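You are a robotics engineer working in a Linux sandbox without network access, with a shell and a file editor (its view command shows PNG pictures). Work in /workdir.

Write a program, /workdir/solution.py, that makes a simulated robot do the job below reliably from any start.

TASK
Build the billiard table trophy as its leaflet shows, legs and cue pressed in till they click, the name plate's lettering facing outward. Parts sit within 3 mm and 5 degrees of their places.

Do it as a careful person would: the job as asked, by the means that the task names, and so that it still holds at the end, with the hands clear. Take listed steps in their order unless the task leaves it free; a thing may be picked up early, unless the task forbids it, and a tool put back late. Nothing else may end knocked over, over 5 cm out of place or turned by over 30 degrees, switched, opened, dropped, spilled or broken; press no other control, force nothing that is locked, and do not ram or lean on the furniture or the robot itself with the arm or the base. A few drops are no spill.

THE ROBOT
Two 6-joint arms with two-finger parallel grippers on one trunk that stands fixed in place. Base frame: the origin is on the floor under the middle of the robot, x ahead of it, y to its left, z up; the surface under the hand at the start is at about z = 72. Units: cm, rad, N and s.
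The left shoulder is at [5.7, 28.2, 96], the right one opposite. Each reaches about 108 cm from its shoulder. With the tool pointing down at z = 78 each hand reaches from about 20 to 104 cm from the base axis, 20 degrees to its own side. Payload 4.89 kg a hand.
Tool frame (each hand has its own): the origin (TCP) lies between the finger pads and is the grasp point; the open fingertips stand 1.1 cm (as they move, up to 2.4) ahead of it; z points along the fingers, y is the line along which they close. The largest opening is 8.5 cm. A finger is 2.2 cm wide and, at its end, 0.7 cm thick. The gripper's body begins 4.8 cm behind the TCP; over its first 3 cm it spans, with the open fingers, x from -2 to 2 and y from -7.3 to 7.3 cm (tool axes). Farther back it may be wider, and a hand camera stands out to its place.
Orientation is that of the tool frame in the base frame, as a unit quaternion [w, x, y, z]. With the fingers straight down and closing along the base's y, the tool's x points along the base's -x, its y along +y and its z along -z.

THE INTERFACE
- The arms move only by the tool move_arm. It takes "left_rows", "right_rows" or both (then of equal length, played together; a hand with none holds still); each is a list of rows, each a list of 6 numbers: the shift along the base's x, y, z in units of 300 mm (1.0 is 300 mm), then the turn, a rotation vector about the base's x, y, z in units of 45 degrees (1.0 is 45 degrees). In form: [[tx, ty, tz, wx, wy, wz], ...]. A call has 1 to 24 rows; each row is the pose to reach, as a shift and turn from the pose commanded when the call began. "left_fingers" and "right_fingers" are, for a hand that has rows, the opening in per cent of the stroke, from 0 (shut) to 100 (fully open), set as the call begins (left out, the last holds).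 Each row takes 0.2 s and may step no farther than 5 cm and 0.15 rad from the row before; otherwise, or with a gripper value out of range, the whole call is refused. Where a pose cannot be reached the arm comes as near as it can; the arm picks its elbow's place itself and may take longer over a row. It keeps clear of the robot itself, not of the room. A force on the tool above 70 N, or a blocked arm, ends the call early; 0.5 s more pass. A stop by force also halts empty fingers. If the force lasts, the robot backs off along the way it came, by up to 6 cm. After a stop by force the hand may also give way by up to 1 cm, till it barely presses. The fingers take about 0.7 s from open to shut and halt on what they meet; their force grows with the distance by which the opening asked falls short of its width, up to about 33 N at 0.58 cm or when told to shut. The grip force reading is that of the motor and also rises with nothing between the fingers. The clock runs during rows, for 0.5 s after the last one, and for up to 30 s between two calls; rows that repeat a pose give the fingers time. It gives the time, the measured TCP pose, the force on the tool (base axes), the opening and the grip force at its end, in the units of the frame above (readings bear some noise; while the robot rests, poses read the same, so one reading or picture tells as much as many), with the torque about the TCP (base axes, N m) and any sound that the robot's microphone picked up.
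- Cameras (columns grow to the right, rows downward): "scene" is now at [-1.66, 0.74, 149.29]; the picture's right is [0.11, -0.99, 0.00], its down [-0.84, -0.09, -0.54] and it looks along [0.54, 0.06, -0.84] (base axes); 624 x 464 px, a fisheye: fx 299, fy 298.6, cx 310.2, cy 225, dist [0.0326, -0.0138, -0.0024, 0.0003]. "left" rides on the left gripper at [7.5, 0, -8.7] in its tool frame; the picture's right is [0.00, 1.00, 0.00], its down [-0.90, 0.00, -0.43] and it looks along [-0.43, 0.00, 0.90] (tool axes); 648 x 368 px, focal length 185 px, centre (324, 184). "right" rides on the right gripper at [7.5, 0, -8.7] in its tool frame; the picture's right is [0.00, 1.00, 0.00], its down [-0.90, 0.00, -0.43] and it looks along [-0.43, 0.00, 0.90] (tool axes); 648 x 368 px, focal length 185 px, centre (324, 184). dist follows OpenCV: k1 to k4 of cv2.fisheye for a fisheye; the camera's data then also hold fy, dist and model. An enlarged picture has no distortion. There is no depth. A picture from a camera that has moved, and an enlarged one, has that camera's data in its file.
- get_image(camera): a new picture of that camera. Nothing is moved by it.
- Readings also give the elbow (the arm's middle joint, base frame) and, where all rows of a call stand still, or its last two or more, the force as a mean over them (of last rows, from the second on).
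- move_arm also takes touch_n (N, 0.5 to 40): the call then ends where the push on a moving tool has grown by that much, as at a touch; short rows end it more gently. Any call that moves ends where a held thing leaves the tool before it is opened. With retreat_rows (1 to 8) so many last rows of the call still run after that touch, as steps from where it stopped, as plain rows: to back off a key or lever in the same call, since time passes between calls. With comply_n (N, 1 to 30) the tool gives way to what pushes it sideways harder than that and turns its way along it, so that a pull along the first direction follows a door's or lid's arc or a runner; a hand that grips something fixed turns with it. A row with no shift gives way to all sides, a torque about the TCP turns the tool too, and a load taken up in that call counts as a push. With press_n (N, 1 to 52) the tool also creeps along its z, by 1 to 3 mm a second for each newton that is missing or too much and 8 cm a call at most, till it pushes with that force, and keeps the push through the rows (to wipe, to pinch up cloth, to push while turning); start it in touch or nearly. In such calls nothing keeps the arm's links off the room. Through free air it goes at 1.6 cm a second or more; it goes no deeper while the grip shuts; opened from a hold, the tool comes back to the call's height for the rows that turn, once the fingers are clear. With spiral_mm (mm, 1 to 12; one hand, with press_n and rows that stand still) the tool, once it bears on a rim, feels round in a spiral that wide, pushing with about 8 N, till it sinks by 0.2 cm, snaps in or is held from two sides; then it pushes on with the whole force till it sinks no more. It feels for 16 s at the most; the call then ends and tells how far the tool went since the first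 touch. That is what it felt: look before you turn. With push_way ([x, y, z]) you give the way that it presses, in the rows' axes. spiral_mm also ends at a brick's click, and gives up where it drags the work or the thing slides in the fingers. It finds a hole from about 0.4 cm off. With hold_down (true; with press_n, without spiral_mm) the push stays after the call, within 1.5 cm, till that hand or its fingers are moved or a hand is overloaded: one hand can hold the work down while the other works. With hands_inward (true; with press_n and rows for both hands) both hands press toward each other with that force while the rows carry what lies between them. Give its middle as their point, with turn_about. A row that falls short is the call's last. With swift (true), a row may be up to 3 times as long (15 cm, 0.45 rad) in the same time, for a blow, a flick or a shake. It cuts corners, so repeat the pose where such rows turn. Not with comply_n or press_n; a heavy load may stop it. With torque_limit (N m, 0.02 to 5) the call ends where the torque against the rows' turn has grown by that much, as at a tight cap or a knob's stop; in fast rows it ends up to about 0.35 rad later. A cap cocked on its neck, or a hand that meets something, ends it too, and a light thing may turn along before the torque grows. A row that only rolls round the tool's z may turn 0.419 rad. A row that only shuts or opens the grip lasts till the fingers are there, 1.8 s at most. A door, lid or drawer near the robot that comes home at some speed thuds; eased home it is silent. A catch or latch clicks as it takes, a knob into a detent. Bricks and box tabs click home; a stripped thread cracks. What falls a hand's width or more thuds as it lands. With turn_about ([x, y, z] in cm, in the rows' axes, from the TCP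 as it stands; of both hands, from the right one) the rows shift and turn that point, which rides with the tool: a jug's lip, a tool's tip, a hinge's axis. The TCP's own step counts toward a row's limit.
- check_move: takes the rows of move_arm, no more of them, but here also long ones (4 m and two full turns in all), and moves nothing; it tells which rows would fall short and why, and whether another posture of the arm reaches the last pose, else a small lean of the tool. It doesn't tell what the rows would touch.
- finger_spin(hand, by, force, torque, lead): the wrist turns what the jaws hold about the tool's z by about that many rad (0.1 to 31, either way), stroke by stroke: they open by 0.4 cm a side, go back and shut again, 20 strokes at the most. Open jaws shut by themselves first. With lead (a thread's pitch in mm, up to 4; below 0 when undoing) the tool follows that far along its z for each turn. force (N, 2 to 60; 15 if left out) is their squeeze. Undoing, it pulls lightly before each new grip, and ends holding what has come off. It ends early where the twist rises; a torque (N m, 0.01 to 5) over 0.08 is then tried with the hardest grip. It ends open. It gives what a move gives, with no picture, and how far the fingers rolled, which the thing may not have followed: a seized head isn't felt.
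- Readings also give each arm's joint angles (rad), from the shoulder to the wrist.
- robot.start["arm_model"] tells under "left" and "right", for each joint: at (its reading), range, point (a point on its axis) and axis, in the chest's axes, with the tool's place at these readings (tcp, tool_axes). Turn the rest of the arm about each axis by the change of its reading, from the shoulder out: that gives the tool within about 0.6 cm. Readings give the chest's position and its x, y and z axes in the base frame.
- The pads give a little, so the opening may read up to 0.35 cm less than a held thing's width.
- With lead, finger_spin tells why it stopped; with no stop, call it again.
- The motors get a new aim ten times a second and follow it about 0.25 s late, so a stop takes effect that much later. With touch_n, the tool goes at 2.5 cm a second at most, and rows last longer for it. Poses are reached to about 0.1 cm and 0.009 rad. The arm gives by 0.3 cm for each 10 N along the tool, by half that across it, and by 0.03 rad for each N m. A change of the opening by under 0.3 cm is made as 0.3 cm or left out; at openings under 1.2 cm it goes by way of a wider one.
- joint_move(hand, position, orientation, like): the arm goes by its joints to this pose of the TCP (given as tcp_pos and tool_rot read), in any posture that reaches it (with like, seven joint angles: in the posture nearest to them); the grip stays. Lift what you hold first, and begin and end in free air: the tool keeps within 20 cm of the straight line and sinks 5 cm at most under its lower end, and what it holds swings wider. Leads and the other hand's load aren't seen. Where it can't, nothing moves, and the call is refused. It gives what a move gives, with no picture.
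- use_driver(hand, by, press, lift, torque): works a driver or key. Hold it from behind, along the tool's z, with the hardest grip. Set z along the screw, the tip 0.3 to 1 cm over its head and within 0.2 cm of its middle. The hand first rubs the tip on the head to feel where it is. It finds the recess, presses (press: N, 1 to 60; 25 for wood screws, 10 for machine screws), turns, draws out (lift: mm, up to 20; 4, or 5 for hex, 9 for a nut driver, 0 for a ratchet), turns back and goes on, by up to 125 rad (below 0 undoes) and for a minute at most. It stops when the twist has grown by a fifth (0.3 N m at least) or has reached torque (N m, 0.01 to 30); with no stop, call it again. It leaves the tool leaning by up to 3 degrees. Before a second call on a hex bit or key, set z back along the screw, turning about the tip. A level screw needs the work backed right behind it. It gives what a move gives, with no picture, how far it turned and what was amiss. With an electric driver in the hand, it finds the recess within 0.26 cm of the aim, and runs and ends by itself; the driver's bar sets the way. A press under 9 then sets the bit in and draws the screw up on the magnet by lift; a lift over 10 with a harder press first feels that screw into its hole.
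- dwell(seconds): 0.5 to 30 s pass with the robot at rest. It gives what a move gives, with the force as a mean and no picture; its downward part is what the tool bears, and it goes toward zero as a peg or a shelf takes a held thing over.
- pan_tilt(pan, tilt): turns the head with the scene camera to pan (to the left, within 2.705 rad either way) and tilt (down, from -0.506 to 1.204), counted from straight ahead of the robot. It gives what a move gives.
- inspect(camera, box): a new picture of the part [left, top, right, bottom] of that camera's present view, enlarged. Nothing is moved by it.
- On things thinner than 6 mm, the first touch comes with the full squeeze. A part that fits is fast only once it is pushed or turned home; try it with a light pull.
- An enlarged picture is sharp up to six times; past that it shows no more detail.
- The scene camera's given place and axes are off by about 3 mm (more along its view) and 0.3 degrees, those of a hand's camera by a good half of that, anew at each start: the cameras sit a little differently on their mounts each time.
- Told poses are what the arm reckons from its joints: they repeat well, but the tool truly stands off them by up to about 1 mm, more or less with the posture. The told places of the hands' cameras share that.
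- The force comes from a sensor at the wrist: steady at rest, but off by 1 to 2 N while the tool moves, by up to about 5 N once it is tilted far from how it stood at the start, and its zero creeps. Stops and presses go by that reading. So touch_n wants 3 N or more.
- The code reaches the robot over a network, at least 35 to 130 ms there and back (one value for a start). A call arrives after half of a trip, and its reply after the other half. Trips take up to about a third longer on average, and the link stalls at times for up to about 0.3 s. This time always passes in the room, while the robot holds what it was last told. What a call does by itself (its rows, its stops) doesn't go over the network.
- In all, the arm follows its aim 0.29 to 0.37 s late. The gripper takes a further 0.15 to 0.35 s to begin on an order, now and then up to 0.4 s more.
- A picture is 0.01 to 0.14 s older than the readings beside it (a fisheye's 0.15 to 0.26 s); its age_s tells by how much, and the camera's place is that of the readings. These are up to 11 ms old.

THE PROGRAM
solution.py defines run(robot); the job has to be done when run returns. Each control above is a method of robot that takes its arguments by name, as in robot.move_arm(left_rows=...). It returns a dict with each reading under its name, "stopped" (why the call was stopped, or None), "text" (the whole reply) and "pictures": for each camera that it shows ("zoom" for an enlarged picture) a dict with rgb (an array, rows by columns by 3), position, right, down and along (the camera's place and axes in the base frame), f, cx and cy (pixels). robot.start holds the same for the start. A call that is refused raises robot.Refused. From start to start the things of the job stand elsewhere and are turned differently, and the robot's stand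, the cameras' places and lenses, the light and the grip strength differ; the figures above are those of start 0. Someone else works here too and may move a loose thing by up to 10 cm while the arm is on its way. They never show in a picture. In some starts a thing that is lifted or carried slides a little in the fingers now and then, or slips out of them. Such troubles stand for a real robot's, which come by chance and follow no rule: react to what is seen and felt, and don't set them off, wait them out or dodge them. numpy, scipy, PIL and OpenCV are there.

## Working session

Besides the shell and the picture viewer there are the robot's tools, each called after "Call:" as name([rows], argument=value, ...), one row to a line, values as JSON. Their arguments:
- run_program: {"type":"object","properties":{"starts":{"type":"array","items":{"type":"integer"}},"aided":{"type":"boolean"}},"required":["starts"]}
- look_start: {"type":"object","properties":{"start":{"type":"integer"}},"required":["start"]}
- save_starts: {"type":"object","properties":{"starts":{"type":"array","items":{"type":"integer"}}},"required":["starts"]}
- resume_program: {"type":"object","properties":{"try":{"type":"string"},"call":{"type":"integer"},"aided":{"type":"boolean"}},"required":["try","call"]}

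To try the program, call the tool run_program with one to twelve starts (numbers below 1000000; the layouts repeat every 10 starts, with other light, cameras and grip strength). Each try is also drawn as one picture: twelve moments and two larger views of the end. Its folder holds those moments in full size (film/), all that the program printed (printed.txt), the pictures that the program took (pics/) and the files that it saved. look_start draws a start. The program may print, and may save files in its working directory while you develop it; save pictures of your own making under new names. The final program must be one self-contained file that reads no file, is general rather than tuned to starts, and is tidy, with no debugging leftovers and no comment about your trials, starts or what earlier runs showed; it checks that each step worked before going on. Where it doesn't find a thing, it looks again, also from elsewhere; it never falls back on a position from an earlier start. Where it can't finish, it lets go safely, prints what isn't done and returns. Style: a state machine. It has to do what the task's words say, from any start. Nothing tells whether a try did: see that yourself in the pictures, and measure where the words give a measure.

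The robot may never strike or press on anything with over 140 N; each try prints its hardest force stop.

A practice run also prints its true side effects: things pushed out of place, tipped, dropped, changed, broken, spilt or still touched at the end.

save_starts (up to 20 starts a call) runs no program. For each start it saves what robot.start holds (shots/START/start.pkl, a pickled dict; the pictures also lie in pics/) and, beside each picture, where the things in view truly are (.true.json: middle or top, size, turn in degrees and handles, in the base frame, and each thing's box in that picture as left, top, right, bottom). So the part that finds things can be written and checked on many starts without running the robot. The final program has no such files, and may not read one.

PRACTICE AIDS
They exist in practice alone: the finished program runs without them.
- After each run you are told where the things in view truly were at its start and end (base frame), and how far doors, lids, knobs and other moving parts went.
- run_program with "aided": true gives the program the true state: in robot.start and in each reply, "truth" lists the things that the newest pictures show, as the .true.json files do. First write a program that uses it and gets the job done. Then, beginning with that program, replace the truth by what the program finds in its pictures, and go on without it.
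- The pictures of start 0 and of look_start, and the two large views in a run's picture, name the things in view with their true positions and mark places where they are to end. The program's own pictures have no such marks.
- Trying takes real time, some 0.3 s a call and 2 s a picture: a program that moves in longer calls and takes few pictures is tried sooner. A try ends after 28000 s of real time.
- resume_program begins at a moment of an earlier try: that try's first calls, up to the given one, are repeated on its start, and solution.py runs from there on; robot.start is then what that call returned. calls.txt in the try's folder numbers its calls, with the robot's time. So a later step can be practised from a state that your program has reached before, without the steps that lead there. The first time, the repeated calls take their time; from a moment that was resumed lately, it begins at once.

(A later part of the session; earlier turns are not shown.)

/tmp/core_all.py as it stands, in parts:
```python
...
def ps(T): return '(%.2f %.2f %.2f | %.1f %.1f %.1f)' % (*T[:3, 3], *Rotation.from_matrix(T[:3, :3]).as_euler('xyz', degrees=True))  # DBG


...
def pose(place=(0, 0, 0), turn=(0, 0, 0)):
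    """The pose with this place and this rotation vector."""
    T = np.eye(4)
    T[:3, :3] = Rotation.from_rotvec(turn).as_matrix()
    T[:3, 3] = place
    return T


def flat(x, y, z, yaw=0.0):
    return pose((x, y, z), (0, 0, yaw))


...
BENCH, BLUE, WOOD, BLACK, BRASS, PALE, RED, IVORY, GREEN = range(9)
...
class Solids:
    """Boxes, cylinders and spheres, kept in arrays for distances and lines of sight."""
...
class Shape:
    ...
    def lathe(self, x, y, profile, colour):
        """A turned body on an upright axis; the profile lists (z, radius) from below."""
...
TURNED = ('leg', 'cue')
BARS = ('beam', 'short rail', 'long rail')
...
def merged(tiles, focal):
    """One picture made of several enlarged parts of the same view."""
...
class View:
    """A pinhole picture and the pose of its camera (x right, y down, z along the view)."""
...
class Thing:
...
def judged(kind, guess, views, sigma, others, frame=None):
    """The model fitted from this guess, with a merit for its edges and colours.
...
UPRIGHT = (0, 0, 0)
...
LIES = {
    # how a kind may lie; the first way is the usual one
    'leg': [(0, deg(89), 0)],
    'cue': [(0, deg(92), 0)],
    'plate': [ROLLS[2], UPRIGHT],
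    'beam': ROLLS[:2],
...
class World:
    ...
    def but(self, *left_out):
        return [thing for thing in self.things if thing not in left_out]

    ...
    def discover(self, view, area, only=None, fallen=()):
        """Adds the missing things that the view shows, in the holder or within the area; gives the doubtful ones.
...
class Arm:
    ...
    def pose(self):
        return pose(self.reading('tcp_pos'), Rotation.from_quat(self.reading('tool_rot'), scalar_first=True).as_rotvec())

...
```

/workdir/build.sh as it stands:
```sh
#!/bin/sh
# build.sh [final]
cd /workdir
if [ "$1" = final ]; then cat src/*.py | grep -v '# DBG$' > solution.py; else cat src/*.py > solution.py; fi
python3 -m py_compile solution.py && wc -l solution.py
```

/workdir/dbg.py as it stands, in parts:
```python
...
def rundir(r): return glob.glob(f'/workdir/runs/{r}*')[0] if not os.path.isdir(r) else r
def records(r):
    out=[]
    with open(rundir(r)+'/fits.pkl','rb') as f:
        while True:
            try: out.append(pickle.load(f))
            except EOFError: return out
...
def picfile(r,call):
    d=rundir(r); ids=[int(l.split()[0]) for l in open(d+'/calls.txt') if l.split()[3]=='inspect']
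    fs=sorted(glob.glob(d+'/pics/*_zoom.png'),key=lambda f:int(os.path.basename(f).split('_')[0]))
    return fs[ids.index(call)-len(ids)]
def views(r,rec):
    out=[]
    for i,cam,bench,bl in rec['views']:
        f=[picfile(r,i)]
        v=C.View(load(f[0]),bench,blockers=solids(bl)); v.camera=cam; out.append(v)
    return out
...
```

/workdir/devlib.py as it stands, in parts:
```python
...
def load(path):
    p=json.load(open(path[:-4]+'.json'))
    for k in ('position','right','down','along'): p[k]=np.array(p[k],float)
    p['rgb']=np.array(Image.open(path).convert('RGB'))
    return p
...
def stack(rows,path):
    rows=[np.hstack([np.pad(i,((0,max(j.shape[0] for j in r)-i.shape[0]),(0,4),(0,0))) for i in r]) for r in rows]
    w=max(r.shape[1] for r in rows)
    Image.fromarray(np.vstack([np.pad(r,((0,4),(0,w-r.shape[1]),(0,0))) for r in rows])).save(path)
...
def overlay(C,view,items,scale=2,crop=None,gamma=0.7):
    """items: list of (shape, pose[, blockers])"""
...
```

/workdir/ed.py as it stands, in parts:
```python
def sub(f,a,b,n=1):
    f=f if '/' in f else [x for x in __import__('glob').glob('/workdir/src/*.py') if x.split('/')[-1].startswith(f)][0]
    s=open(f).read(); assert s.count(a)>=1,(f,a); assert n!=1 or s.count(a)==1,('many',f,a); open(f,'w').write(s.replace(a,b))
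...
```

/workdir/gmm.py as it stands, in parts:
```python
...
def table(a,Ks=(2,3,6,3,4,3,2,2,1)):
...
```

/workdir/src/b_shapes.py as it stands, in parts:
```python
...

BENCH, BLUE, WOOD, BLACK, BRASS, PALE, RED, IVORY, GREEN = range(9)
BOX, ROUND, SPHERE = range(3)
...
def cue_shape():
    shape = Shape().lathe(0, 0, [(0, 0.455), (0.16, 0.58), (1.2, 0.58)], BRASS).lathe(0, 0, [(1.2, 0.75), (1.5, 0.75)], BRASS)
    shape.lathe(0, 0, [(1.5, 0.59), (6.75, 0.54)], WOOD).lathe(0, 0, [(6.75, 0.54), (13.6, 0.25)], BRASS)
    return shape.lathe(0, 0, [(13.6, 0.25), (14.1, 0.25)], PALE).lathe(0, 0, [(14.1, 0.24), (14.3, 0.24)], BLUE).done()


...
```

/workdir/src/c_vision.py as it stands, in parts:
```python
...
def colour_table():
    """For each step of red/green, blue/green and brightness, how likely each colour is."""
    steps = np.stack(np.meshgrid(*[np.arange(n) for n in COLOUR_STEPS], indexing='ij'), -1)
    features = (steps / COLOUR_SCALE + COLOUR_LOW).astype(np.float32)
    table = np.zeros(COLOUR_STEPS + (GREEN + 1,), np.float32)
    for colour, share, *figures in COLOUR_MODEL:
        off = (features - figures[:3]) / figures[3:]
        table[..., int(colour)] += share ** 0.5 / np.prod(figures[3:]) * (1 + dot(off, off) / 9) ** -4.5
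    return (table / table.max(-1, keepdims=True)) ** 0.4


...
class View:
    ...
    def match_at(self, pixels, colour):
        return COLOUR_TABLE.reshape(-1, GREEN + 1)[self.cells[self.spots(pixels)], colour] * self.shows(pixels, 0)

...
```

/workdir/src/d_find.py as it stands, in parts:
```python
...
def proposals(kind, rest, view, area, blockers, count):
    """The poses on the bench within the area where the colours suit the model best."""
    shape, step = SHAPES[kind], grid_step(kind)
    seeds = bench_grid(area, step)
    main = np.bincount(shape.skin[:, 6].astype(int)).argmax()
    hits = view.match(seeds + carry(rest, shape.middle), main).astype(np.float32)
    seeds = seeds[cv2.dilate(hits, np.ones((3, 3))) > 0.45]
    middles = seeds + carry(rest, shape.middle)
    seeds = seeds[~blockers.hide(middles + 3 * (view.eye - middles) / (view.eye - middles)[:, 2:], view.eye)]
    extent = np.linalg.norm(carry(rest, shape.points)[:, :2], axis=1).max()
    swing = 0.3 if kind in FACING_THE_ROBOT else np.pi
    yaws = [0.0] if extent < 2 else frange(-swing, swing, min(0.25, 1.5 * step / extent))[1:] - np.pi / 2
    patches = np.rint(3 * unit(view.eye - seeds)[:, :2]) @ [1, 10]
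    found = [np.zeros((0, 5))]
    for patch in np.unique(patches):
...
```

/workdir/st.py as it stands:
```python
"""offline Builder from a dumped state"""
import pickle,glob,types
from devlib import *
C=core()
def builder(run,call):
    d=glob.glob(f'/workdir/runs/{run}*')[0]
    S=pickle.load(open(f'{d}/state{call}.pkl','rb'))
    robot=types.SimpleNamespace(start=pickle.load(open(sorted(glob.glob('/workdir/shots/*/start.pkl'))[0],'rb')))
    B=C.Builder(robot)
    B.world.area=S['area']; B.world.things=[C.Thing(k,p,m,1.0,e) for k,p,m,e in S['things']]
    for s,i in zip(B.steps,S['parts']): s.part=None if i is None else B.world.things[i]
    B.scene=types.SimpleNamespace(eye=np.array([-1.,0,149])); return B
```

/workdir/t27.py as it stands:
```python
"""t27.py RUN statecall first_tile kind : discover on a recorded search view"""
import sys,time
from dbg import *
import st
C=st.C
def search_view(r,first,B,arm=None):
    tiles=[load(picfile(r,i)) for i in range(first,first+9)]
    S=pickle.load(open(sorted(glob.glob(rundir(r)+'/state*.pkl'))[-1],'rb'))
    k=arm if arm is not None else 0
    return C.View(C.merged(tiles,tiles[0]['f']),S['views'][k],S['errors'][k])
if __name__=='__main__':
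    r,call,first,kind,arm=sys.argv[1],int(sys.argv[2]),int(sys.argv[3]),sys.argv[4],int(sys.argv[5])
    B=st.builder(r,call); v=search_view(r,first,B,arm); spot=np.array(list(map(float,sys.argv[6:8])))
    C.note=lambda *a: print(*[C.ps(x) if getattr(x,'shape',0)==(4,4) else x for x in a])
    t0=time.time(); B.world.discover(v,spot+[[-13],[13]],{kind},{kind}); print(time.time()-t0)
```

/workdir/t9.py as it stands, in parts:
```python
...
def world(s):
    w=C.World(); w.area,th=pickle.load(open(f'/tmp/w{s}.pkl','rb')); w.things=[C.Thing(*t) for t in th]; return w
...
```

View /tmp/m.png

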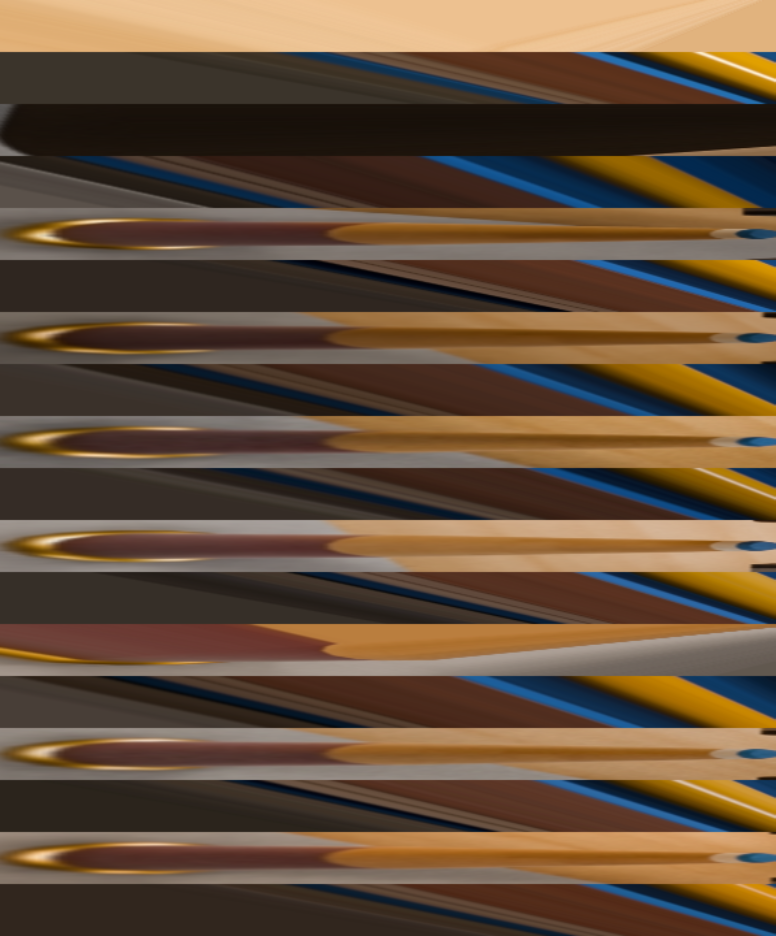

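```bash
cd /workdir; cat ed.py; cat > e7.py <<'E'
from ed import *
sub('b',"BENCH, BLUE, WOOD, BLACK, BRASS, PALE, RED, IVORY, GREEN = range(9)","BENCH, BLUE, WOOD, BLACK, BRASS, PALE, RED, IVORY, GREEN, WINE, MAPLE = range(11)")
sub('b',"[(1.5, 0.59), (6.75, 0.54)], WOOD).lathe(0, 0, [(6.75, 0.54), (13.6, 0.25)], BRASS)","[(1.5, 0.59), (6.75, 0.54)], WINE).lathe(0, 0, [(6.75, 0.54), (13.6, 0.25)], MAPLE)")
sub('c',"COLOUR_STEPS + (GREEN + 1,)","COLOUR_STEPS + (MAPLE + 1,)")
sub('c',"    return (table / table.max(-1, keepdims=True)) ** 0.4","""    table[..., WINE] = table[..., [RED, WOOD]].max(-1)          # lacquer looks paler from a low angle
    table[..., MAPLE] = table[..., [BENCH, BRASS]].max(-1)
    return (table / table.max(-1, keepdims=True)) ** 0.4""")
sub('c',"reshape(-1, GREEN + 1)","reshape(-1, MAPLE + 1)")
sub('d',".astype(int)).argmax()\n    hits",".astype(int))[:MAPLE].argmax()\n    hits")
sub('d',"np.ones((3, 3))) > 0.45]","np.ones((3, 3)), iterations=1 + (kind == 'cue')) > 0.45]")
E
python e7.py; ./build.sh; grep -n "cue" runs/023_start30/log.txt | head -40; ls runs/023_start30/*.pkl | tr '\n' ' '
```

```text
def sub(f,a,b,n=1):
    f=f if '/' in f else [x for x in __import__('glob').glob('/workdir/src/*.py') if x.split('/')[-1].startswith(f)][0]
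    s=open(f).read(); assert s.count(a)>=1,(f,a); assert n!=1 or s.count(a)==1,('many',f,a); open(f,'w').write(s.replace(a,b))
def between(f,a,b,new):
    """replaces from the start of a up to the start of b"""
    f=f if '/' in f else [x for x in __import__('glob').glob('/workdir/src/*.py') if x.split('/')[-1].startswith(f)][0]
    s=open(f).read(); assert s.count(a)==1,(f,a,s.count(a)); i=s.index(a); j=s.index(b,i+1) if b else len(s); open(f,'w').write(s[:i]+new+s[j:])
2356 solution.py
338:820 1447.9 == CHOOSE cue
339:820 1447.9   pick left cue (84.85 38.69 82.84 | 179.6 0.0 135.0) cost 0.60
341:823 1452.6   near cue (84.79 38.68 72.64 | -0.1 0.1 -90.1) merit 0.68 moved [-0.07 -0.02 -0.05] free 0.72 [ 0.13 -0.13 -0.56]
347:832 1476.9   FAULT ['cue', '52', '0', '9', '0', '20', '0'] (52.01 -2.46 74.25 | 19.8 0.1 179.9)
353:846 1492.0   doubt cue (51.66 0.22 72.74 | -179.8 87.9 -89.4) 0.35
354:846 1492.0   doubt cue (59.92 12.00 75.14 | 95.9 72.6 9.8) 0.14
355:846 1492.0   doubt cue (60.62 -3.06 74.54 | 78.2 74.6 169.7) 0.13
356:846 1492.0   doubt cue (60.88 2.07 74.02 | -72.8 71.9 19.0) 0.13
357:846 1492.0 == CHOOSE cue
360:857 1503.1   doubt cue (51.58 0.21 72.77 | 180.0 88.0 -88.7) 0.34
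361:857 1503.1   doubt cue (86.69 26.12 72.78 | -180.0 88.0 1.3) 0.32
362:857 1503.1   doubt cue (66.83 25.93 73.79 | 105.5 72.3 103.8) 0.31
363:857 1503.1   doubt cue (71.13 26.02 72.79 | 180.0 88.0 -179.9) 0.29
365:857 1503.1 == CHOOSE cue
368:867 1518.7   doubt cue (60.18 15.92 74.66 | -7.6 86.9 -96.4) 0.14
369:867 1518.7   doubt cue (59.94 0.97 75.23 | -169.2 88.7 -82.1) 0.13
370:867 1518.7   doubt cue (60.38 12.51 74.58 | -19.2 88.3 -107.5) 0.12
371:867 1518.7   doubt cue (60.16 -1.94 74.96 | -150.8 88.5 -63.9) 0.12
372:867 1518.7 == CHOOSE cue
375:877 1526.2   doubt cue (79.57 26.24 72.17 | -78.0 38.1 97.9) 0.19
376:877 1526.2   doubt cue (85.14 26.31 72.80 | -180.0 88.0 1.5) 0.18
377:877 1526.2   doubt cue (80.10 26.34 72.80 | 180.0 88.0 1.4) 0.16
378:877 1526.2   doubt cue (67.13 26.38 72.45 | 83.7 41.8 84.3) 0.15
379:877 1526.2 == CHOOSE cue
382:887 1534.1   doubt cue (84.78 26.54 72.78 | 180.0 88.0 2.2) 0.16
383:887 1534.1 == CHOOSE cue
386:897 1542.9   doubt cue (69.08 25.88 74.10 | 108.2 71.9 106.9) 0.16
387:897 1542.9   doubt cue (71.93 26.10 72.78 | 180.0 88.0 179.1) 0.14
388:897 1542.9   doubt cue (68.96 26.16 72.79 | -180.0 88.0 178.6) 0.13
389:897 1542.9   doubt cue (71.76 25.59 74.88 | 118.4 70.3 118.9) 0.12
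390:897 1542.9 == CHOOSE cue
393:907 1551.2   doubt cue (76.68 14.26 75.51 | -179.9 88.0 93.4) 0.25
394:907 1551.2   doubt cue (77.17 0.65 74.66 | 87.1 72.8 177.2) 0.20
395:907 1551.2   doubt cue (91.86 8.96 72.79 | -180.0 88.0 94.5) 0.16
396:907 1551.2   doubt cue (91.76 -8.68 72.81 | 180.0 88.0 -95.1) 0.13
397:907 1551.2 == CHOOSE cue
400:917 1558.3   doubt cue (70.83 26.09 72.81 | -180.0 88.0 178.8) 0.16
401:917 1558.3   doubt cue (66.93 26.16 72.80 | 180.0 88.0 178.5) 0.14
402:917 1558.3   doubt cue (59.42 26.12 72.81 | 180.0 87.9 179.0) 0.12
403:917 1558.3   doubt cue (76.73 25.75 73.36 | -81.2 72.9 96.9) 0.11
runs/023_start30/fits.pkl runs/023_start30/state1000.pkl runs/023_start30/state1010.pkl runs/023_start30/state1021.pkl runs/023_start30/state1032.pkl runs/023_start30/state1043.pkl runs/023_start30/state1053.pkl runs/023_start30/state1087.pkl runs/023_start30/state1119.pkl runs/023_start30/state343.pkl runs/023_start30/state369.pkl runs/023_start30/state394.pkl runs/023_start30/state422.pkl runs/023_start30/state451.pkl runs/023_start30/state482.pkl runs/023_start30/state512.pkl runs/023_start30/state586.pkl runs/023_start30/state605.pkl runs/023_start30/state616.pkl runs/023_start30/state646.pkl runs/023_start30/state673.pkl runs/023_start30/state702.pkl runs/023_start30/state730.pkl runs/023_start30/state761.pkl runs/023_start30/state791.pkl runs/023_start30/state820.pkl runs/023_start30/state846.pkl runs/023_start30/state857.pkl runs/023_start30/state867.pkl runs/023_start30/state877.pkl runs/023_start30/state887.pkl runs/023_start30/state897.pkl runs/023_start30/state907.pkl runs/023_start30/state917.pkl runs/023_start30/state927.pkl runs/023_start30/state937.pkl runs/023_start30/state947.pkl runs/023_start30/state958.pkl runs/023_start30/state969.pkl runs/023_start30/state979.pkl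 runs/023_start30/state990.pkl 
```

```bash
cd /workdir; sed -n 347,372p runs/023_start30/log.txt | cut -c1-170; grep -n -A1 "vantage" runs/023_start30/log.txt | grep vantage | cut -c1-120 | tail -22; sed -n 440,470p runs/023_start30/log.txt | cut -c1-170
```

```text
832 1476.9   FAULT ['cue', '52', '0', '9', '0', '20', '0'] (52.01 -2.46 74.25 | 19.8 0.1 179.9)
833 1478.5 !! it moved in the fingers
833 1478.5 == RECOVER 
835 1481.9 !! slipped out of the fingers
835 1481.9 == SEARCH 
835 1481.9   vantage [51.97 -0.02 72.  ] right (53.71 0.97 86.00 | -180.0 0.0 -150.0)
846 1492.0   doubt cue (51.66 0.22 72.74 | -179.8 87.9 -89.4) 0.35
846 1492.0   doubt cue (59.92 12.00 75.14 | 95.9 72.6 9.8) 0.14
846 1492.0   doubt cue (60.62 -3.06 74.54 | 78.2 74.6 169.7) 0.13
846 1492.0   doubt cue (60.88 2.07 74.02 | -72.8 71.9 19.0) 0.13
846 1492.0 == CHOOSE cue
846 1492.0 !! not found
846 1492.0 == SURVEY 
857 1503.1   doubt cue (51.58 0.21 72.77 | 180.0 88.0 -88.7) 0.34
857 1503.1   doubt cue (86.69 26.12 72.78 | -180.0 88.0 1.3) 0.32
857 1503.1   doubt cue (66.83 25.93 73.79 | 105.5 72.3 103.8) 0.31
857 1503.1   doubt cue (71.13 26.02 72.79 | 180.0 88.0 -179.9) 0.29
857 1503.1    
857 1503.1 == CHOOSE cue
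857 1503.1 == SEARCH 
857 1503.1   vantage [51.41  7.36 72.  ] left (53.24 6.55 86.00 | 180.0 0.0 156.2)
867 1518.7   doubt cue (60.18 15.92 74.66 | -7.6 86.9 -96.4) 0.14
867 1518.7   doubt cue (59.94 0.97 75.23 | -169.2 88.7 -82.1) 0.13
867 1518.7   doubt cue (60.38 12.51 74.58 | -19.2 88.3 -107.5) 0.12
867 1518.7   doubt cue (60.16 -1.94 74.96 | -150.8 88.5 -63.9) 0.12
867 1518.7 == CHOOSE cue
248:690 1228.1   vantage [72.49  7.71 72.  ] right (72.23 9.69 86.00 | 180.0 0.0 -82.5)
288:750 1338.1   vantage [55.02 -9.96 72.  ] right (56.90 -9.28 86.00 | -180.0 0.0 -160.1)
352:835 1481.9   vantage [51.97 -0.02 72.  ] right (53.71 0.97 86.00 | -180.0 0.0 -150.0)
367:857 1503.1   vantage [51.41  7.36 72.  ] left (53.24 6.55 86.00 | 180.0 0.0 156.2)
374:867 1518.7   vantage [79.55 25.97 72.  ] left (81.55 25.89 86.00 | 180.0 0.0 178.0)
381:877 1526.2   vantage [73.95 25.81 72.  ] left (74.56 23.90 86.00 | -180.0 0.0 107.7)
385:887 1534.1   vantage [78.28 26.02 72.  ] left (79.03 27.88 86.00 | 180.0 0.0 -112.0)
392:897 1542.9   vantage [79.    1.75 72.  ] left (80.88 1.08 86.00 | -180.0 0.0 160.4)
399:907 1551.2   vantage [79.  20.5 72. ] left (79.89 22.29 86.00 | -180.0 0.0 -116.3)
406:917 1558.3   vantage [98.    1.75 72.  ] left (88.60 6.93 86.00 | 180.0 0.0 -56.0)
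410:927 1565.9   vantage [98.  20.5 72. ] left (93.17 21.90 86.00 | 180.0 0.0 175.0)
416:937 1574.2   vantage [98. 58. 72.] left (93.99 57.58 86.00 | -180.0 0.0 -161.9)
420:947 1580.8   vantage [ 98. -17.  72.] right (91.52 -17.30 86.00 | 180.0 0.0 -32.9)
427:958 1596.0   vantage [98.   39.25 72.  ] left (95.63 37.84 86.00 | 180.0 0.0 46.7)
434:969 1609.4   vantage [79. 58. 72.] left (80.36 56.53 88.00 | 180.0 0.0 132.7)
437:979 1617.8   vantage [ 41. -17.  72.] right (42.91 -16.40 86.00 | 180.0 0.0 -162.6)
442:990 1630.0   vantage [ 60. -17.  72.] right (61.05 -18.70 86.00 | 180.0 0.0 121.8)
449:1000 1635.8   vantage [ 79. -17.  72.] right (79.38 -15.04 86.00 | -180.0 0.0 -101.1)
454:1010 1643.4   vantage [41.    1.75 72.  ] left (47.37 -2.62 83.84 | 180.0 -25.0 145.6)
458:1021 1656.9   vantage [60.    1.75 72.  ] right (61.77 2.69 86.00 | 180.0 0.0 -152.1)
465:1032 1670.5   vantage [41.  20.5 72. ] left (48.55 18.82 83.84 | 180.0 -25.0 167.5)
468:1043 1683.9   vantage [60.  20.5 72. ] left (61.98 20.21 86.00 | 180.0 0.0 171.6)
990 1630.0 == CHOOSE cue
990 1630.0 == SEARCH 
990 1630.0   vantage [ 60. -17.  72.] right (61.05 -18.70 86.00 | 180.0 0.0 121.8)
1000 1635.8   doubt cue (79.15 -25.86 72.79 | 180.0 88.0 3.9) 0.13
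1000 1635.8   doubt cue (65.48 -25.91 72.78 | -180.0 88.0 176.3) 0.13
1000 1635.8   doubt cue (69.70 -25.83 72.81 | 180.0 88.0 4.1) 0.12
1000 1635.8   doubt cue (62.64 -25.87 72.78 | 179.9 87.9 175.9) 0.11
1000 1635.8 == CHOOSE cue
1000 1635.8 == SEARCH 
1000 1635.8   vantage [ 79. -17.  72.] right (79.38 -15.04 86.00 | -180.0 0.0 -101.1)
1010 1643.4   doubt cue (73.14 -26.63 72.78 | -180.0 88.0 1.0) 0.11
1010 1643.4   doubt cue (83.53 -26.26 72.79 | -179.9 88.0 177.4) 0.10
1010 1643.4 == CHOOSE cue
1010 1643.4 == SEARCH 
1010 1643.4   vantage [41.    1.75 72.  ] left (47.37 -2.62 83.84 | 180.0 -25.0 145.6)
1021 1656.9   doubt cue (51.71 0.15 72.71 | -180.0 87.8 -89.7) 0.37
1021 1656.9 == CHOOSE cue
1021 1656.9 == SEARCH 
1021 1656.9   vantage [60.    1.75 72.  ] right (61.77 2.69 86.00 | 180.0 0.0 -152.1)
1032 1670.5   doubt cue (51.99 0.23 72.80 | 179.8 87.7 -88.6) 0.28
1032 1670.5   doubt cue (67.99 15.49 75.92 | -178.2 83.6 96.7) 0.19
1032 1670.5   doubt cue (65.03 -2.51 83.36 | -100.3 38.4 -9.1) 0.15
1032 1670.5   doubt cue (63.06 6.41 86.46 | 179.8 56.7 123.5) 0.13
1032 1670.5 == CHOOSE cue
1032 1670.5 == SEARCH 
1032 1670.5   vantage [41.  20.5 72. ] left (48.55 18.82 83.84 | 180.0 -25.0 167.5)
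1043 1683.9 == CHOOSE cue
1043 1683.9 == SEARCH 
1043 1683.9   vantage [60.  20.5 72. ] left (61.98 20.21 86.00 | 180.0 0.0 171.6)
1053 1688.6   found cue (51.93 0.26 72.85 | 179.9 87.9 -88.6) 0.60
1053 1688.6 == CHOOSE cue
```

```bash
cd /workdir; cat > t30.py <<'E'
"""lying cue in recorded search views"""
from t27 import *
r='023'
C.note=lambda *a: print('   ',*[C.ps(x) if getattr(x,'shape',0)==(4,4) else round(x,2) if isinstance(x,float) else x for x in a])
for last,arm,x,y in [(846,1,51.97,0),(867,0,51.4,7.4),(1021,0,41,1.75),(1032,1,60,1.75),(1053,0,60,20.5),(877,0,79.5,26),(907,0,79,1.75)]:
    B=st.builder(r,846); v=search_view(r,last-8,B,arm); t0=time.time()
    print(last); B.world.discover(v,np.array([x,y])+[[-13],[13]],{'cue'},{'cue'}); print('   %.1f s'%(time.time()-t0))
B=st.builder(r,846); S=pickle.load(open(rundir(r)+'/state846.pkl','rb'))
ids=range(851,858); v=C.View(C.merged([load(picfile(r,i)) for i in ids],1400),S['bench'],S['scene']); t0=time.time()
B.world.discover(v,B.world.area,{'cue'},{'cue'}); print('   %.1f s'%(time.time()-t0))
E
python t30.py
```

```text
846
      found cue (51.95 0.22 72.77 | -179.9 87.8 -88.1) 0.73
   3.4 s
867
      found cue (52.00 0.15 72.79 | 179.9 88.2 -88.5) 0.5
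   3.1 s
1021
      found cue (52.01 0.16 72.71 | -179.9 87.7 -88.3) 0.61
   2.8 s
1032
      found cue (51.99 0.23 72.80 | -179.9 87.7 -88.3) 0.76
   3.9 s
1053
      found cue (51.93 0.26 72.85 | -180.0 87.9 -88.5) 0.71
   4.4 s
877
      doubt cue (80.59 26.36 72.76 | -180.0 88.0 1.6) 0.16
      doubt cue (84.96 26.40 72.80 | 180.0 88.0 1.8) 0.16
      doubt cue (81.13 26.41 73.05 | -85.2 38.7 94.6) 0.16
      doubt cue (76.64 26.35 72.33 | -80.6 38.4 96.8) 0.15
   3.8 s
907
      doubt cue (76.76 20.87 75.62 | -174.4 84.6 98.1) 0.23
      doubt cue (76.64 20.62 75.51 | 180.0 88.0 93.2) 0.17
   3.0 s
      found cue (52.03 0.23 72.77 | -180.0 88.0 -87.9) 0.61
   21.7 s
```

```bash
cd /workdir; sed -n 60,215p runs/023_start30/log.txt | cut -c1-190 | grep -v "== CHOOSE\|doubt"
```

```text
425 722.7   near short rail (52.32 0.83 71.98 | 0.0 0.4 -19.3) merit 0.79 moved [-0.02 -0.04 -0.03] free 0.78 [-0.02  0.01  0.05]
425 722.7   pick (52.41 1.01 74.72 | 180.0 -0.4 160.7) cost 0.54 open 2.86 None
425 722.7 == GRASP 
432 732.7   there 0.66 1.00 [-0.02 -0.    0.04]
433 734.3   down (-0.01 -0.05 0.00 | -0.2 -0.3 -0.2) width 2.01 1.96 26.00 [0.8, -0.3, 0.7]
434 736.5 == CARRY 
435 736.5   held 0 [0.76 0.76 0.76] (-0.03 0.00 -0.04 | 0.1 0.3 -0.0)
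435 736.5   place (70.95 2.67 83.72 | 179.8 0.1 -179.1) drop 0 cost 0.06
436 740.9 == ALIGN 
437 740.9   held 0 [0.78 0.78 0.78] (0.05 0.02 0.04 | -0.1 0.3 -0.1)
438 740.9   work q 0.86 moved (0.03 0.06 0.01 | 0.1 0.0 -0.0)
443 748.2   aligned [-0.04 -0.02  1.81 -0.04  0.02  1.79]
443 748.2 == INSERT 
444 751.2   insert 4.00 left 0.08 [0.04 0.06 0.03 0.04 0.03 0.08] [0.6, -0.5, 1.0]
445 751.2   held 0 [0.66 0.66 0.67] (-0.01 -0.02 -0.02 | 0.3 0.4 0.0)
446 751.2   work q 0.87 moved (0.01 0.02 0.02 | -0.0 0.0 -0.0)
446 751.2   gauged [0.03 0.06 0.07 0.03 0.02 0.06]
446 751.2 == RELEASE 
448 755.8 == CHECK 
451 757.7   work q 0.86 moved (-0.00 -0.02 0.00 | 0.0 -0.0 0.0)
451 757.7   placed (0.02 0.03 0.06 | -0.3 0.7 -0.3) merit 0.80 [0.02 0.05 0.11 0.02 0.01 0.  ]
451 757.7   pick right long rail (75.14 -16.43 74.86 | -180.0 -12.1 72.5) cost 0.99
451 757.7 == APPROACH 
455 768.7   near long rail (75.37 -16.24 71.99 | 0.0 -0.2 72.5) merit 0.90 moved [-0.04 -0.02  0.01] free 0.90 [-0.01 -0.    0.03]
455 768.7   pick (75.10 -16.45 74.88 | -180.0 -12.2 72.5) cost 0.98 open 3.06 None
455 768.7 == GRASP 
462 778.8   there 0.87 0.77 [ 0.01 -0.    0.01]
463 780.4   down (0.01 0.02 -0.01 | -0.2 -0.1 -0.3) width 2.21 2.16 25.50 [0.3, -1.2, 0.1]
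464 782.6 == CARRY 
464 782.6   route 3 top 92.53 lack 1.23 (58.69 14.45 79.70 | 179.8 -12.3 -180.0)
467 794.1   FAULT ['rear_rail', 'P-4', '-11', '5.5', '0', '0', '0'] (58.42 14.71 76.97 | -0.4 0.1 -179.9)
468 796.1 !! it moved in the fingers
468 796.1 == RECOVER 
470 799.5 !! slipped out of the fingers
470 799.5 == SEARCH 
470 799.5   vantage [58.41 14.51 72.  ] left (60.35 14.00 86.00 | 180.0 0.0 165.4)
482 810.9   found long rail (59.22 14.07 76.14 | -113.8 -24.5 -0.4) 0.48
482 810.9   pick right long rail (83.21 -15.93 74.86 | -180.0 -12.0 96.1) cost 1.00
482 810.9 == APPROACH 
486 838.6   near long rail (83.38 -15.63 72.01 | 0.0 -0.0 96.1) merit 0.83 moved [-0.    0.    0.04] free 0.86 [-0.04 -0.01  0.03]
486 838.6   pick (83.21 -15.92 74.87 | -180.0 -12.0 96.1) cost 1.00 open 3.06 None
486 838.6 == GRASP 
493 848.6   there 0.82 0.77 [ 0.01 -0.02  0.01]
494 850.2   down (-0.04 -0.01 -0.08 | 0.3 -0.1 0.1) width 2.21 2.16 25.60 [0.5, -0.5, -0.7]
495 852.4 == CARRY 
496 852.4   held 0 [0.87 0.87 0.87] (-0.00 -0.07 0.01 | -0.2 0.3 0.1)
496 852.4   place (75.19 10.37 83.99 | -179.6 -11.8 91.0) drop 0 cost 0.33
497 857.6 == ALIGN 
498 857.6   held 0 [0.81 0.8  0.81] (0.01 0.01 -0.02 | -0.2 -0.1 -0.0)
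499 857.6   work q 0.87 moved (-0.03 -0.03 0.00 | -0.1 -0.2 0.2)
504 864.8   aligned [ 0.    0.02  1.13 -0.04  0.02  1.11]
504 864.8 == INSERT 
505 867.2   insert 4.00 left 0.11 [ 0.01 -0.02  0.02 -0.03 -0.02  0.11] [0.8, -0.2, 0.3]
506 867.2   held 0 [0.85 0.85 0.86] (-0.00 0.05 0.01 | -0.1 -0.1 -0.0)
507 867.2   work q 0.84 moved (0.02 0.04 0.00 | -0.0 -0.1 0.1)
507 867.2   gauged [ 0.   -0.02  0.01 -0.02 -0.02  0.09]
507 867.2 == RELEASE 
509 872.3 == CHECK 
512 874.2   work q 0.86 moved (-0.00 -0.03 -0.01 | -0.0 0.1 -0.1)
512 874.2   placed (-0.00 -0.01 0.04 | -0.3 -0.3 0.2) merit 0.87 [ 0.04 -0.01 -0.01 -0.02 -0.01  0.08]
512 874.2   pick left long rail (62.15 15.58 79.37 | -156.2 24.5 179.6) cost 0.61
512 874.2 !! the long rail has to be moved first
512 874.2 == APPROACH 
517 886.1   near long rail (59.32 14.10 76.14 | -113.8 -24.4 -3.3) merit 0.28 moved [ 0.13  0.02 -0.  ] free 0.51 [-0.35 -0.78  0.16]
517 886.1   near white ball (56.28 18.43 73.11 | 0.0 0.0 -0.1) merit 0.81 moved [ 0.02  0.1  -0.  ]
517 886.1   pick (54.82 15.20 76.06 | -154.2 24.3 175.2) cost 0.51 open 2.30 None
517 886.1 == GRASP 
523 895.8   short (-0.41 0.00 -0.91 | -0.0 -0.0 0.1)
524 898.0 !! no grip
524 898.0 == APPROACH 
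527 899.1   near long rail (58.48 13.65 76.36 | -115.8 -24.1 -5.5) merit 0.43 moved [-0.47  0.3   0.04] free 0.61 [-0.43  0.57  0.91]
527 899.1   near white ball (56.24 18.44 73.11 | 0.0 -0.0 -0.2) merit 0.56 moved [-0.04  0.01 -0.  ]
527 899.1   pick (60.95 15.55 80.31 | -152.5 29.5 177.8) cost 0.34 open 2.30 None
527 899.1 == GRASP 
534 909.5   there 0.44 0.84 [-0.01 -0.09  0.07]
535 911.3   down (-0.22 0.00 -0.85 | -0.1 -0.7 -0.0) width 0.07 1.40 18.30 [-8.9, 7.8, 14.4]
536 914.2   short (-0.17 -0.05 -1.06 | 0.1 -0.7 -0.0)
537 916.4 !! no grip
537 916.4 == APPROACH 
540 917.6   near long rail (58.04 14.04 77.34 | -117.8 -29.4 1.3) merit 0.48 moved [-0.02 -0.17  0.07] free 0.49 [-0.26  0.07  0.02]
540 917.6   near white ball (56.26 18.46 73.11 | 0.0 0.0 1.3) merit 0.78 moved [0.02 0.02 0.  ]
540 917.6   pick (53.31 15.45 76.26 | -141.2 49.7 -161.7) cost 1.45 open 2.30 None
540 917.6 == GRASP 
547 928.5   there 0.37 0.92 [-0.54 -0.31  0.08]
547 928.5   short (-0.03 0.02 -0.10 | -0.2 -0.4 -0.1)
548 930.8 !! it has been moved
548 930.8 == APPROACH 
551 932.0   near long rail (57.90 13.35 77.30 | -118.0 -29.5 1.7) merit 0.63 moved [-0.15 -0.69 -0.04] free 0.61 [-0.02 -0.11 -0.08]
551 932.0   pick (60.07 14.96 80.17 | -140.8 49.7 -161.2) cost 1.68 open 2.30 None
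551 932.0 == GRASP 
557 941.4   there 0.65 0.83 [ 0.4  -0.28 -0.17]
557 941.4   short (0.03 0.05 -0.02 | -0.0 -0.1 0.1)
558 944.0 !! it has been moved
558 944.0 == APPROACH 
561 945.2   near long rail (57.59 13.42 77.39 | -118.0 -29.7 1.8) merit 0.67 moved [-0.31  0.06  0.09] free 0.66 [-0.17 -0.02 -0.14]
561 945.2   pick (53.18 14.76 76.40 | 147.7 -40.1 9.2) cost 1.90 open 2.30 None
561 945.2 == GRASP 
569 961.2   there 0.49 0.82 [-0.27  0.02 -0.04]
570 963.0   down (0.07 0.05 -0.11 | -0.0 0.3 0.1) width 0.00 1.40 21.20 [0.2, -0.7, 4.1]
571 964.4   short (0.01 0.00 -0.05 | -0.0 0.3 0.1)
572 966.6 !! no grip
572 966.6 == APPROACH 
575 967.8   near long rail (57.98 12.59 77.32 | -118.2 -29.7 7.3) merit 0.30 moved [ 0.33 -0.81 -0.07] free 0.31 [0.06 0.85 0.25]
575 967.8 !! not where it was
575 967.8 == SEARCH 
575 967.8   vantage [57.83 13.95 72.  ] left (59.75 13.42 86.00 | 180.0 0.0 164.7)
586 976.1   found long rail (62.95 12.92 76.31 | -96.1 0.5 4.8) 0.53
586 976.1   pick left long rail (58.91 13.43 77.68 | -173.9 -0.5 -175.2) cost 0.63
586 976.1 !! the long rail has to be moved first
586 976.1 == APPROACH 
589 1000.0   near long rail (62.97 13.01 76.33 | -96.1 0.5 5.9) merit 0.35 moved [0.01 0.09 0.02] free 0.31 [-0.36 -0.58  0.33]
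589 1000.0   pick (58.92 13.45 77.70 | -173.9 -0.5 -174.1) cost 0.63 open 2.30 None
589 1000.0 == GRASP 
591 1003.7   short (0.00 0.01 -2.63 | 0.2 -0.2 -0.0)
592 1005.7 !! no grip
592 1005.7 == APPROACH 
595 1006.9   near long rail (62.33 12.80 76.31 | -96.2 0.5 4.1) merit 0.31 moved [-0.61 -0.21 -0.02] free 0.32 [-0.41  0.02  0.49]
595 1006.9 !! not where it was
595 1006.9 == SEARCH 
595 1006.9   vantage [62.89 13.68 72.  ] left (70.39 11.78 84.84 | 180.0 -25.0 165.7)
605 1010.6 !! not found
605 1010.6 == SURVEY 
616 1043.8    lol(62 14 75)76
616 1043.8   pick right long rail (57.78 13.30 77.28 | 179.9 -0.0 -170.1) cost 0.78
616 1043.8 !! the long rail has to be moved first
616 1043.8 == APPROACH 
620 1082.2   near long rail (61.73 13.92 76.01 | 180.0 -0.0 7.8) merit 0.49 moved [ 0.04 -0.27  0.01] free 0.53 [ 0.01 -0.01  0.37]
620 1082.2   pick (57.79 13.18 77.28 | -180.0 0.0 -172.2) cost 0.78 open 3.06 None
620 1082.2 == GRASP 
627 1093.1   there 0.45 0.62 [ 0.08 -0.13  0.02]
628 1094.7   down (-0.00 0.05 -0.01 | -0.3 0.1 -0.1) width 2.21 2.16 26.10 [0.1, 0.3, 0.3]
629 1096.9 == TURN_OVER 
629 1096.9   route 3 top 98.05 lack 0.90 (69.10 6.91 86.99 | 179.8 -0.1 -110.0)
632 1106.5   FAULT ['front_rail', 'P0', '1', '13', '70', '0', '0'] (70.27 10.78 85.94 | -179.9 0.3 69.9)
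633 1108.5 !! it moved in the fingers
633 1108.5 == RECOVER 
635 1111.9 !! slipped out of the fingers
635 1111.9 == SEARCH 
635 1111.9   vantage [70.43 10.72 72.  ] left (69.29 12.36 86.00 | 180.0 0.0 -55.1)
646 1122.5   found long rail (69.26 8.74 81.77 | 0.3 -5.6 -111.8) 0.76
646 1122.5   pick left long rail (69.53 8.92 84.43 | 179.7 5.6 68.2) cost 0.51
646 1122.5 == APPROACH 
650 1158.2   near long rail (69.28 8.77 81.82 | 0.3 -5.5 -111.8) merit 0.92 moved [0.02 0.02 0.05] free 0.92 [0.01 0.01 0.04]
650 1158.2   pick (69.55 8.94 84.49 | 179.7 5.5 68.2) cost 0.51 open 3.06 None
650 1158.2 == GRASP 
```

```bash
cd /workdir; cat pv.py; python pv.py 023 478 516 517 527 540 588 620
```

```text
"""pv.py RUN call call ... : montage of the program's pictures -> /tmp/m.png (sN = N-th survey overview)"""
import sys
from dbg import picfile,rundir
from PIL import Image,ImageDraw
r=sys.argv[1]; ims=[]
for c in sys.argv[2:]:
    im=Image.open(picfile(r,int(c))).convert('RGB')
    if im.height>400: im=im.crop((0,100,624,468))
    ImageDraw.Draw(im).text((3,3),c,fill=(0,255,0)); ims.append(im)
cols=2; M=Image.new('RGB',(648*cols,368*((len(ims)+1)//cols)))
for k,i in enumerate(ims): M.paste(i,((k%cols)*648,(k//cols)*368))
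M.save('/tmp/m.png')
```

View /tmp/m.png

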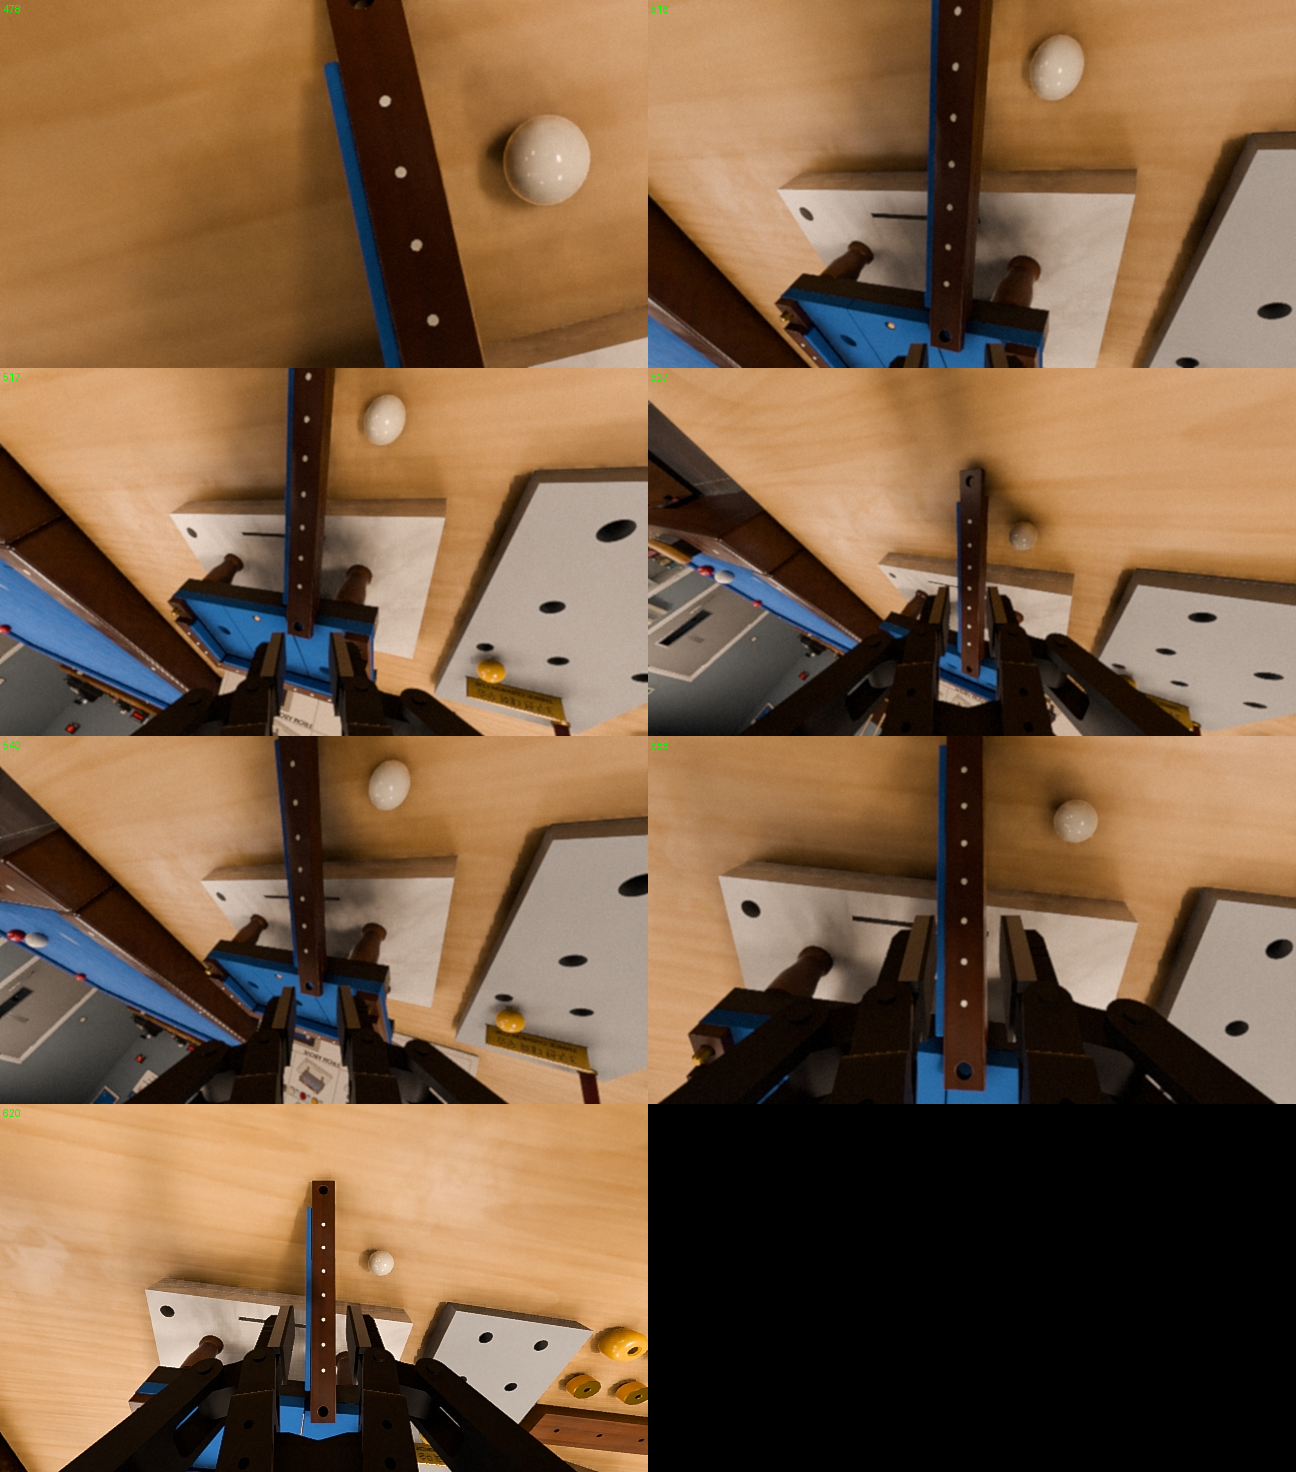

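```bash
cd /workdir; cat > t31.py <<'E'
"""two-view study of the propped rail"""
from t27 import *
from itertools import product
from devlib import overlay,stack
globals().update({k:getattr(C,k) for k in 'pose flat unit carry inv judged Thing LIES UPRIGHT BARS TURNED Z X Y deg shifted raised turn_of'.split()})
r='023'
def studied(thing, views, others):
    shape, middle = thing.shape, thing.middle
    along = thing.pose[:3, np.argmax(shape.high - shape.low)]
    yaw, pitch = np.arctan2(along[1], along[0]), -np.arcsin(along[2])
    guesses=[]
    for lean,end,turn in product((0,-0.35,0.35),(0,np.pi),LIES[thing.kind]):
        guesses.append(flat(*middle,yaw)@pose(turn=(0,pitch+lean,0))@flat(0,0,0,end)@pose(turn=turn)@pose(-shape.middle))
    fits=[judged(thing.kind,g,views,[0.9,0.9,0.9,0.1,0.1,0.07],others) for g in guesses]
    fits=sorted(fits,key=lambda f:-f.merit)
    for f in fits[:5]: print('   ',C.ps(f.pose),round(f.merit,2))
    fits=[judged(thing.kind,f.pose,views,[0.4,0.4,0.4,0.06,0.06,0.03],others) for f in fits[:5]]
    for f in fits: print('   >',C.ps(f.pose),round(f.merit,2))
    return max(fits,key=lambda f:f.merit)
B=st.builder(r,482); R=records(r)
part=[t for t in B.world.things if t.kind=='long rail' and t.pose[2,3]>75][0]; others=B.world.but(part)
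def V(call): 
    rec=[x for x in R if x['views'][0][0]==call][0]; return views(r,rec)[0]
sv=search_view(r,474,B,0)
for name,vs,p in [('s+517',[sv,V(517)],part.pose),('s+527',[sv,V(526)],part.pose),('517+527',[V(517),V(526)],part.pose),('s',[sv],part.pose),('flat',[sv,V(517)],flat(60,14,74.6,0))]:
    t0=time.time(); print(name); f=studied(Thing(part.kind,p),vs,others); print(time.time()-t0)
    if name=='s+517': stack([[overlay(C,v,[(f.shape,f.pose,C.Solids())],1)] for v in vs[1:]],'/tmp/m.png')
E
python dbg.py 023 list 512 530; python t31.py
```

```text
63:512:10 64:512:long rail 65:517:long rail 66:517:long rail 67:517:long rail 68:517:white ball 69:517:white ball 70:527:long rail 71:527:long rail 72:527:long rail 73:527:white ball 74:527:white ballTraceback (most recent call last):
  File "/workdir/t31.py", line 25, in <module>
    for name,vs,p in [('s+517',[sv,V(517)],part.pose),('s+527',[sv,V(526)],part.pose),('517+527',[V(517),V(526)],part.pose),('s',[sv],part.pose),('flat',[sv,V(517)],flat(60,14,74.6,0))]:
                                   ~^^^^^
  File "/workdir/t31.py", line 23, in V
    rec=[x for x in R if x['views'][0][0]==call][0]; return views(r,rec)[0]
        ~~~~~~~~~~~~~~~~~~~~~~~~~~~~~~~~~~~~~~~~^^^
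IndexError: list index out of range
```

```bash
cd /workdir; sed -i 's/V(517)/V(516)/g' t31.py; python t31.py
```

```text
s+517
    (59.16 14.83 76.15 | 0.0 32.0 179.6) 0.77
    (59.16 14.83 76.15 | 0.0 32.0 179.5) 0.77
    (58.46 14.85 77.60 | 179.6 -31.9 -0.4) 0.53
    (58.43 14.85 77.47 | 179.5 -33.3 -0.4) 0.53
    (59.16 14.81 76.16 | -0.9 -32.1 -0.5) 0.36
   > (59.16 14.83 76.15 | 0.0 32.0 179.6) 0.77
   > (59.16 14.83 76.15 | 0.0 32.0 179.6) 0.77
   > (58.42 14.85 77.58 | 179.6 -31.8 -0.4) 0.53
   > (58.43 14.85 77.48 | 179.5 -33.3 -0.4) 0.52
   > (59.16 14.81 76.16 | -0.9 -32.1 -0.4) 0.36
3.7119300365448
s+527
    (59.21 14.83 75.86 | -1.3 31.4 179.4) 0.53
    (58.57 14.85 77.30 | 179.4 -33.8 -0.4) 0.43
    (59.16 14.83 76.19 | 0.2 32.4 179.6) 0.43
    (57.88 14.77 76.92 | -177.2 -32.6 -0.4) 0.41
    (59.26 15.70 75.58 | -89.5 10.7 179.3) 0.28
   > (59.20 14.83 75.83 | -1.4 31.6 179.4) 0.51
   > (58.50 14.85 77.26 | 179.5 -33.8 -0.4) 0.43
   > (59.21 14.83 75.92 | 0.4 31.6 179.6) 0.54
   > (57.92 14.73 76.58 | -175.6 -32.1 -0.5) 0.5
   > (59.41 15.70 75.64 | -89.5 10.9 179.3) 0.29
3.7343437671661377
517+527
    (60.17 13.57 75.39 | 163.8 -29.6 -1.3) 0.62
    (59.41 14.68 75.83 | 0.4 34.7 -179.4) 0.49
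    (59.49 14.72 75.80 | -3.3 29.7 177.7) 0.46
    (59.11 15.07 76.09 | -111.3 32.7 179.9) 0.4
    (58.60 14.81 77.37 | 179.3 -33.4 0.3) 0.38
   > (59.78 13.61 75.24 | 163.9 -31.9 -0.5) 0.63
   > (59.42 14.67 75.80 | 0.4 34.5 -179.5) 0.49
   > (59.45 14.80 75.95 | -3.1 31.1 178.5) 0.5
   > (59.13 15.05 76.06 | -111.8 32.4 179.8) 0.39
   > (58.59 14.82 77.37 | 179.2 -33.5 0.3) 0.39
2.952169418334961
s
    (59.15 14.83 76.21 | 0.2 32.5 179.6) 0.77
    (59.15 14.83 76.21 | 0.1 32.5 179.6) 0.77
    (58.20 14.85 77.73 | 179.5 -30.6 -0.5) 0.73
    (58.20 14.85 77.73 | 179.5 -30.6 -0.5) 0.73
    (59.44 14.30 75.68 | -90.5 -23.4 -0.5) 0.52
   > (59.15 14.83 76.21 | 0.2 32.5 179.6) 0.78
   > (59.15 14.83 76.21 | 0.2 32.5 179.6) 0.78
   > (58.20 14.85 77.74 | 179.5 -30.6 -0.5) 0.74
   > (58.20 14.85 77.74 | 179.5 -30.6 -0.5) 0.74
   > (59.45 14.30 75.64 | -90.5 -23.1 -0.5) 0.52
2.0888805389404297
flat
    (59.24 15.47 77.13 | -106.0 31.7 179.6) 0.53
    (59.29 14.84 78.11 | 179.5 -31.8 -0.5) 0.5
    (58.69 14.83 75.86 | 0.4 31.8 179.5) 0.43
    (60.02 14.12 77.20 | -73.9 -31.6 -0.4) 0.28
    (59.65 15.49 77.67 | 104.0 -31.8 -0.4) 0.25
   > (59.20 15.47 77.11 | -106.1 31.8 179.5) 0.53
   > (59.80 14.84 78.20 | 173.8 -32.0 -0.5) 0.48
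   > (59.16 14.83 76.15 | 0.1 32.0 179.6) 0.77
   > (59.96 14.12 77.16 | -73.8 -31.8 -0.5) 0.28
   > (59.86 15.49 77.79 | 104.1 -31.8 -0.5) 0.25
3.2620484828948975
```

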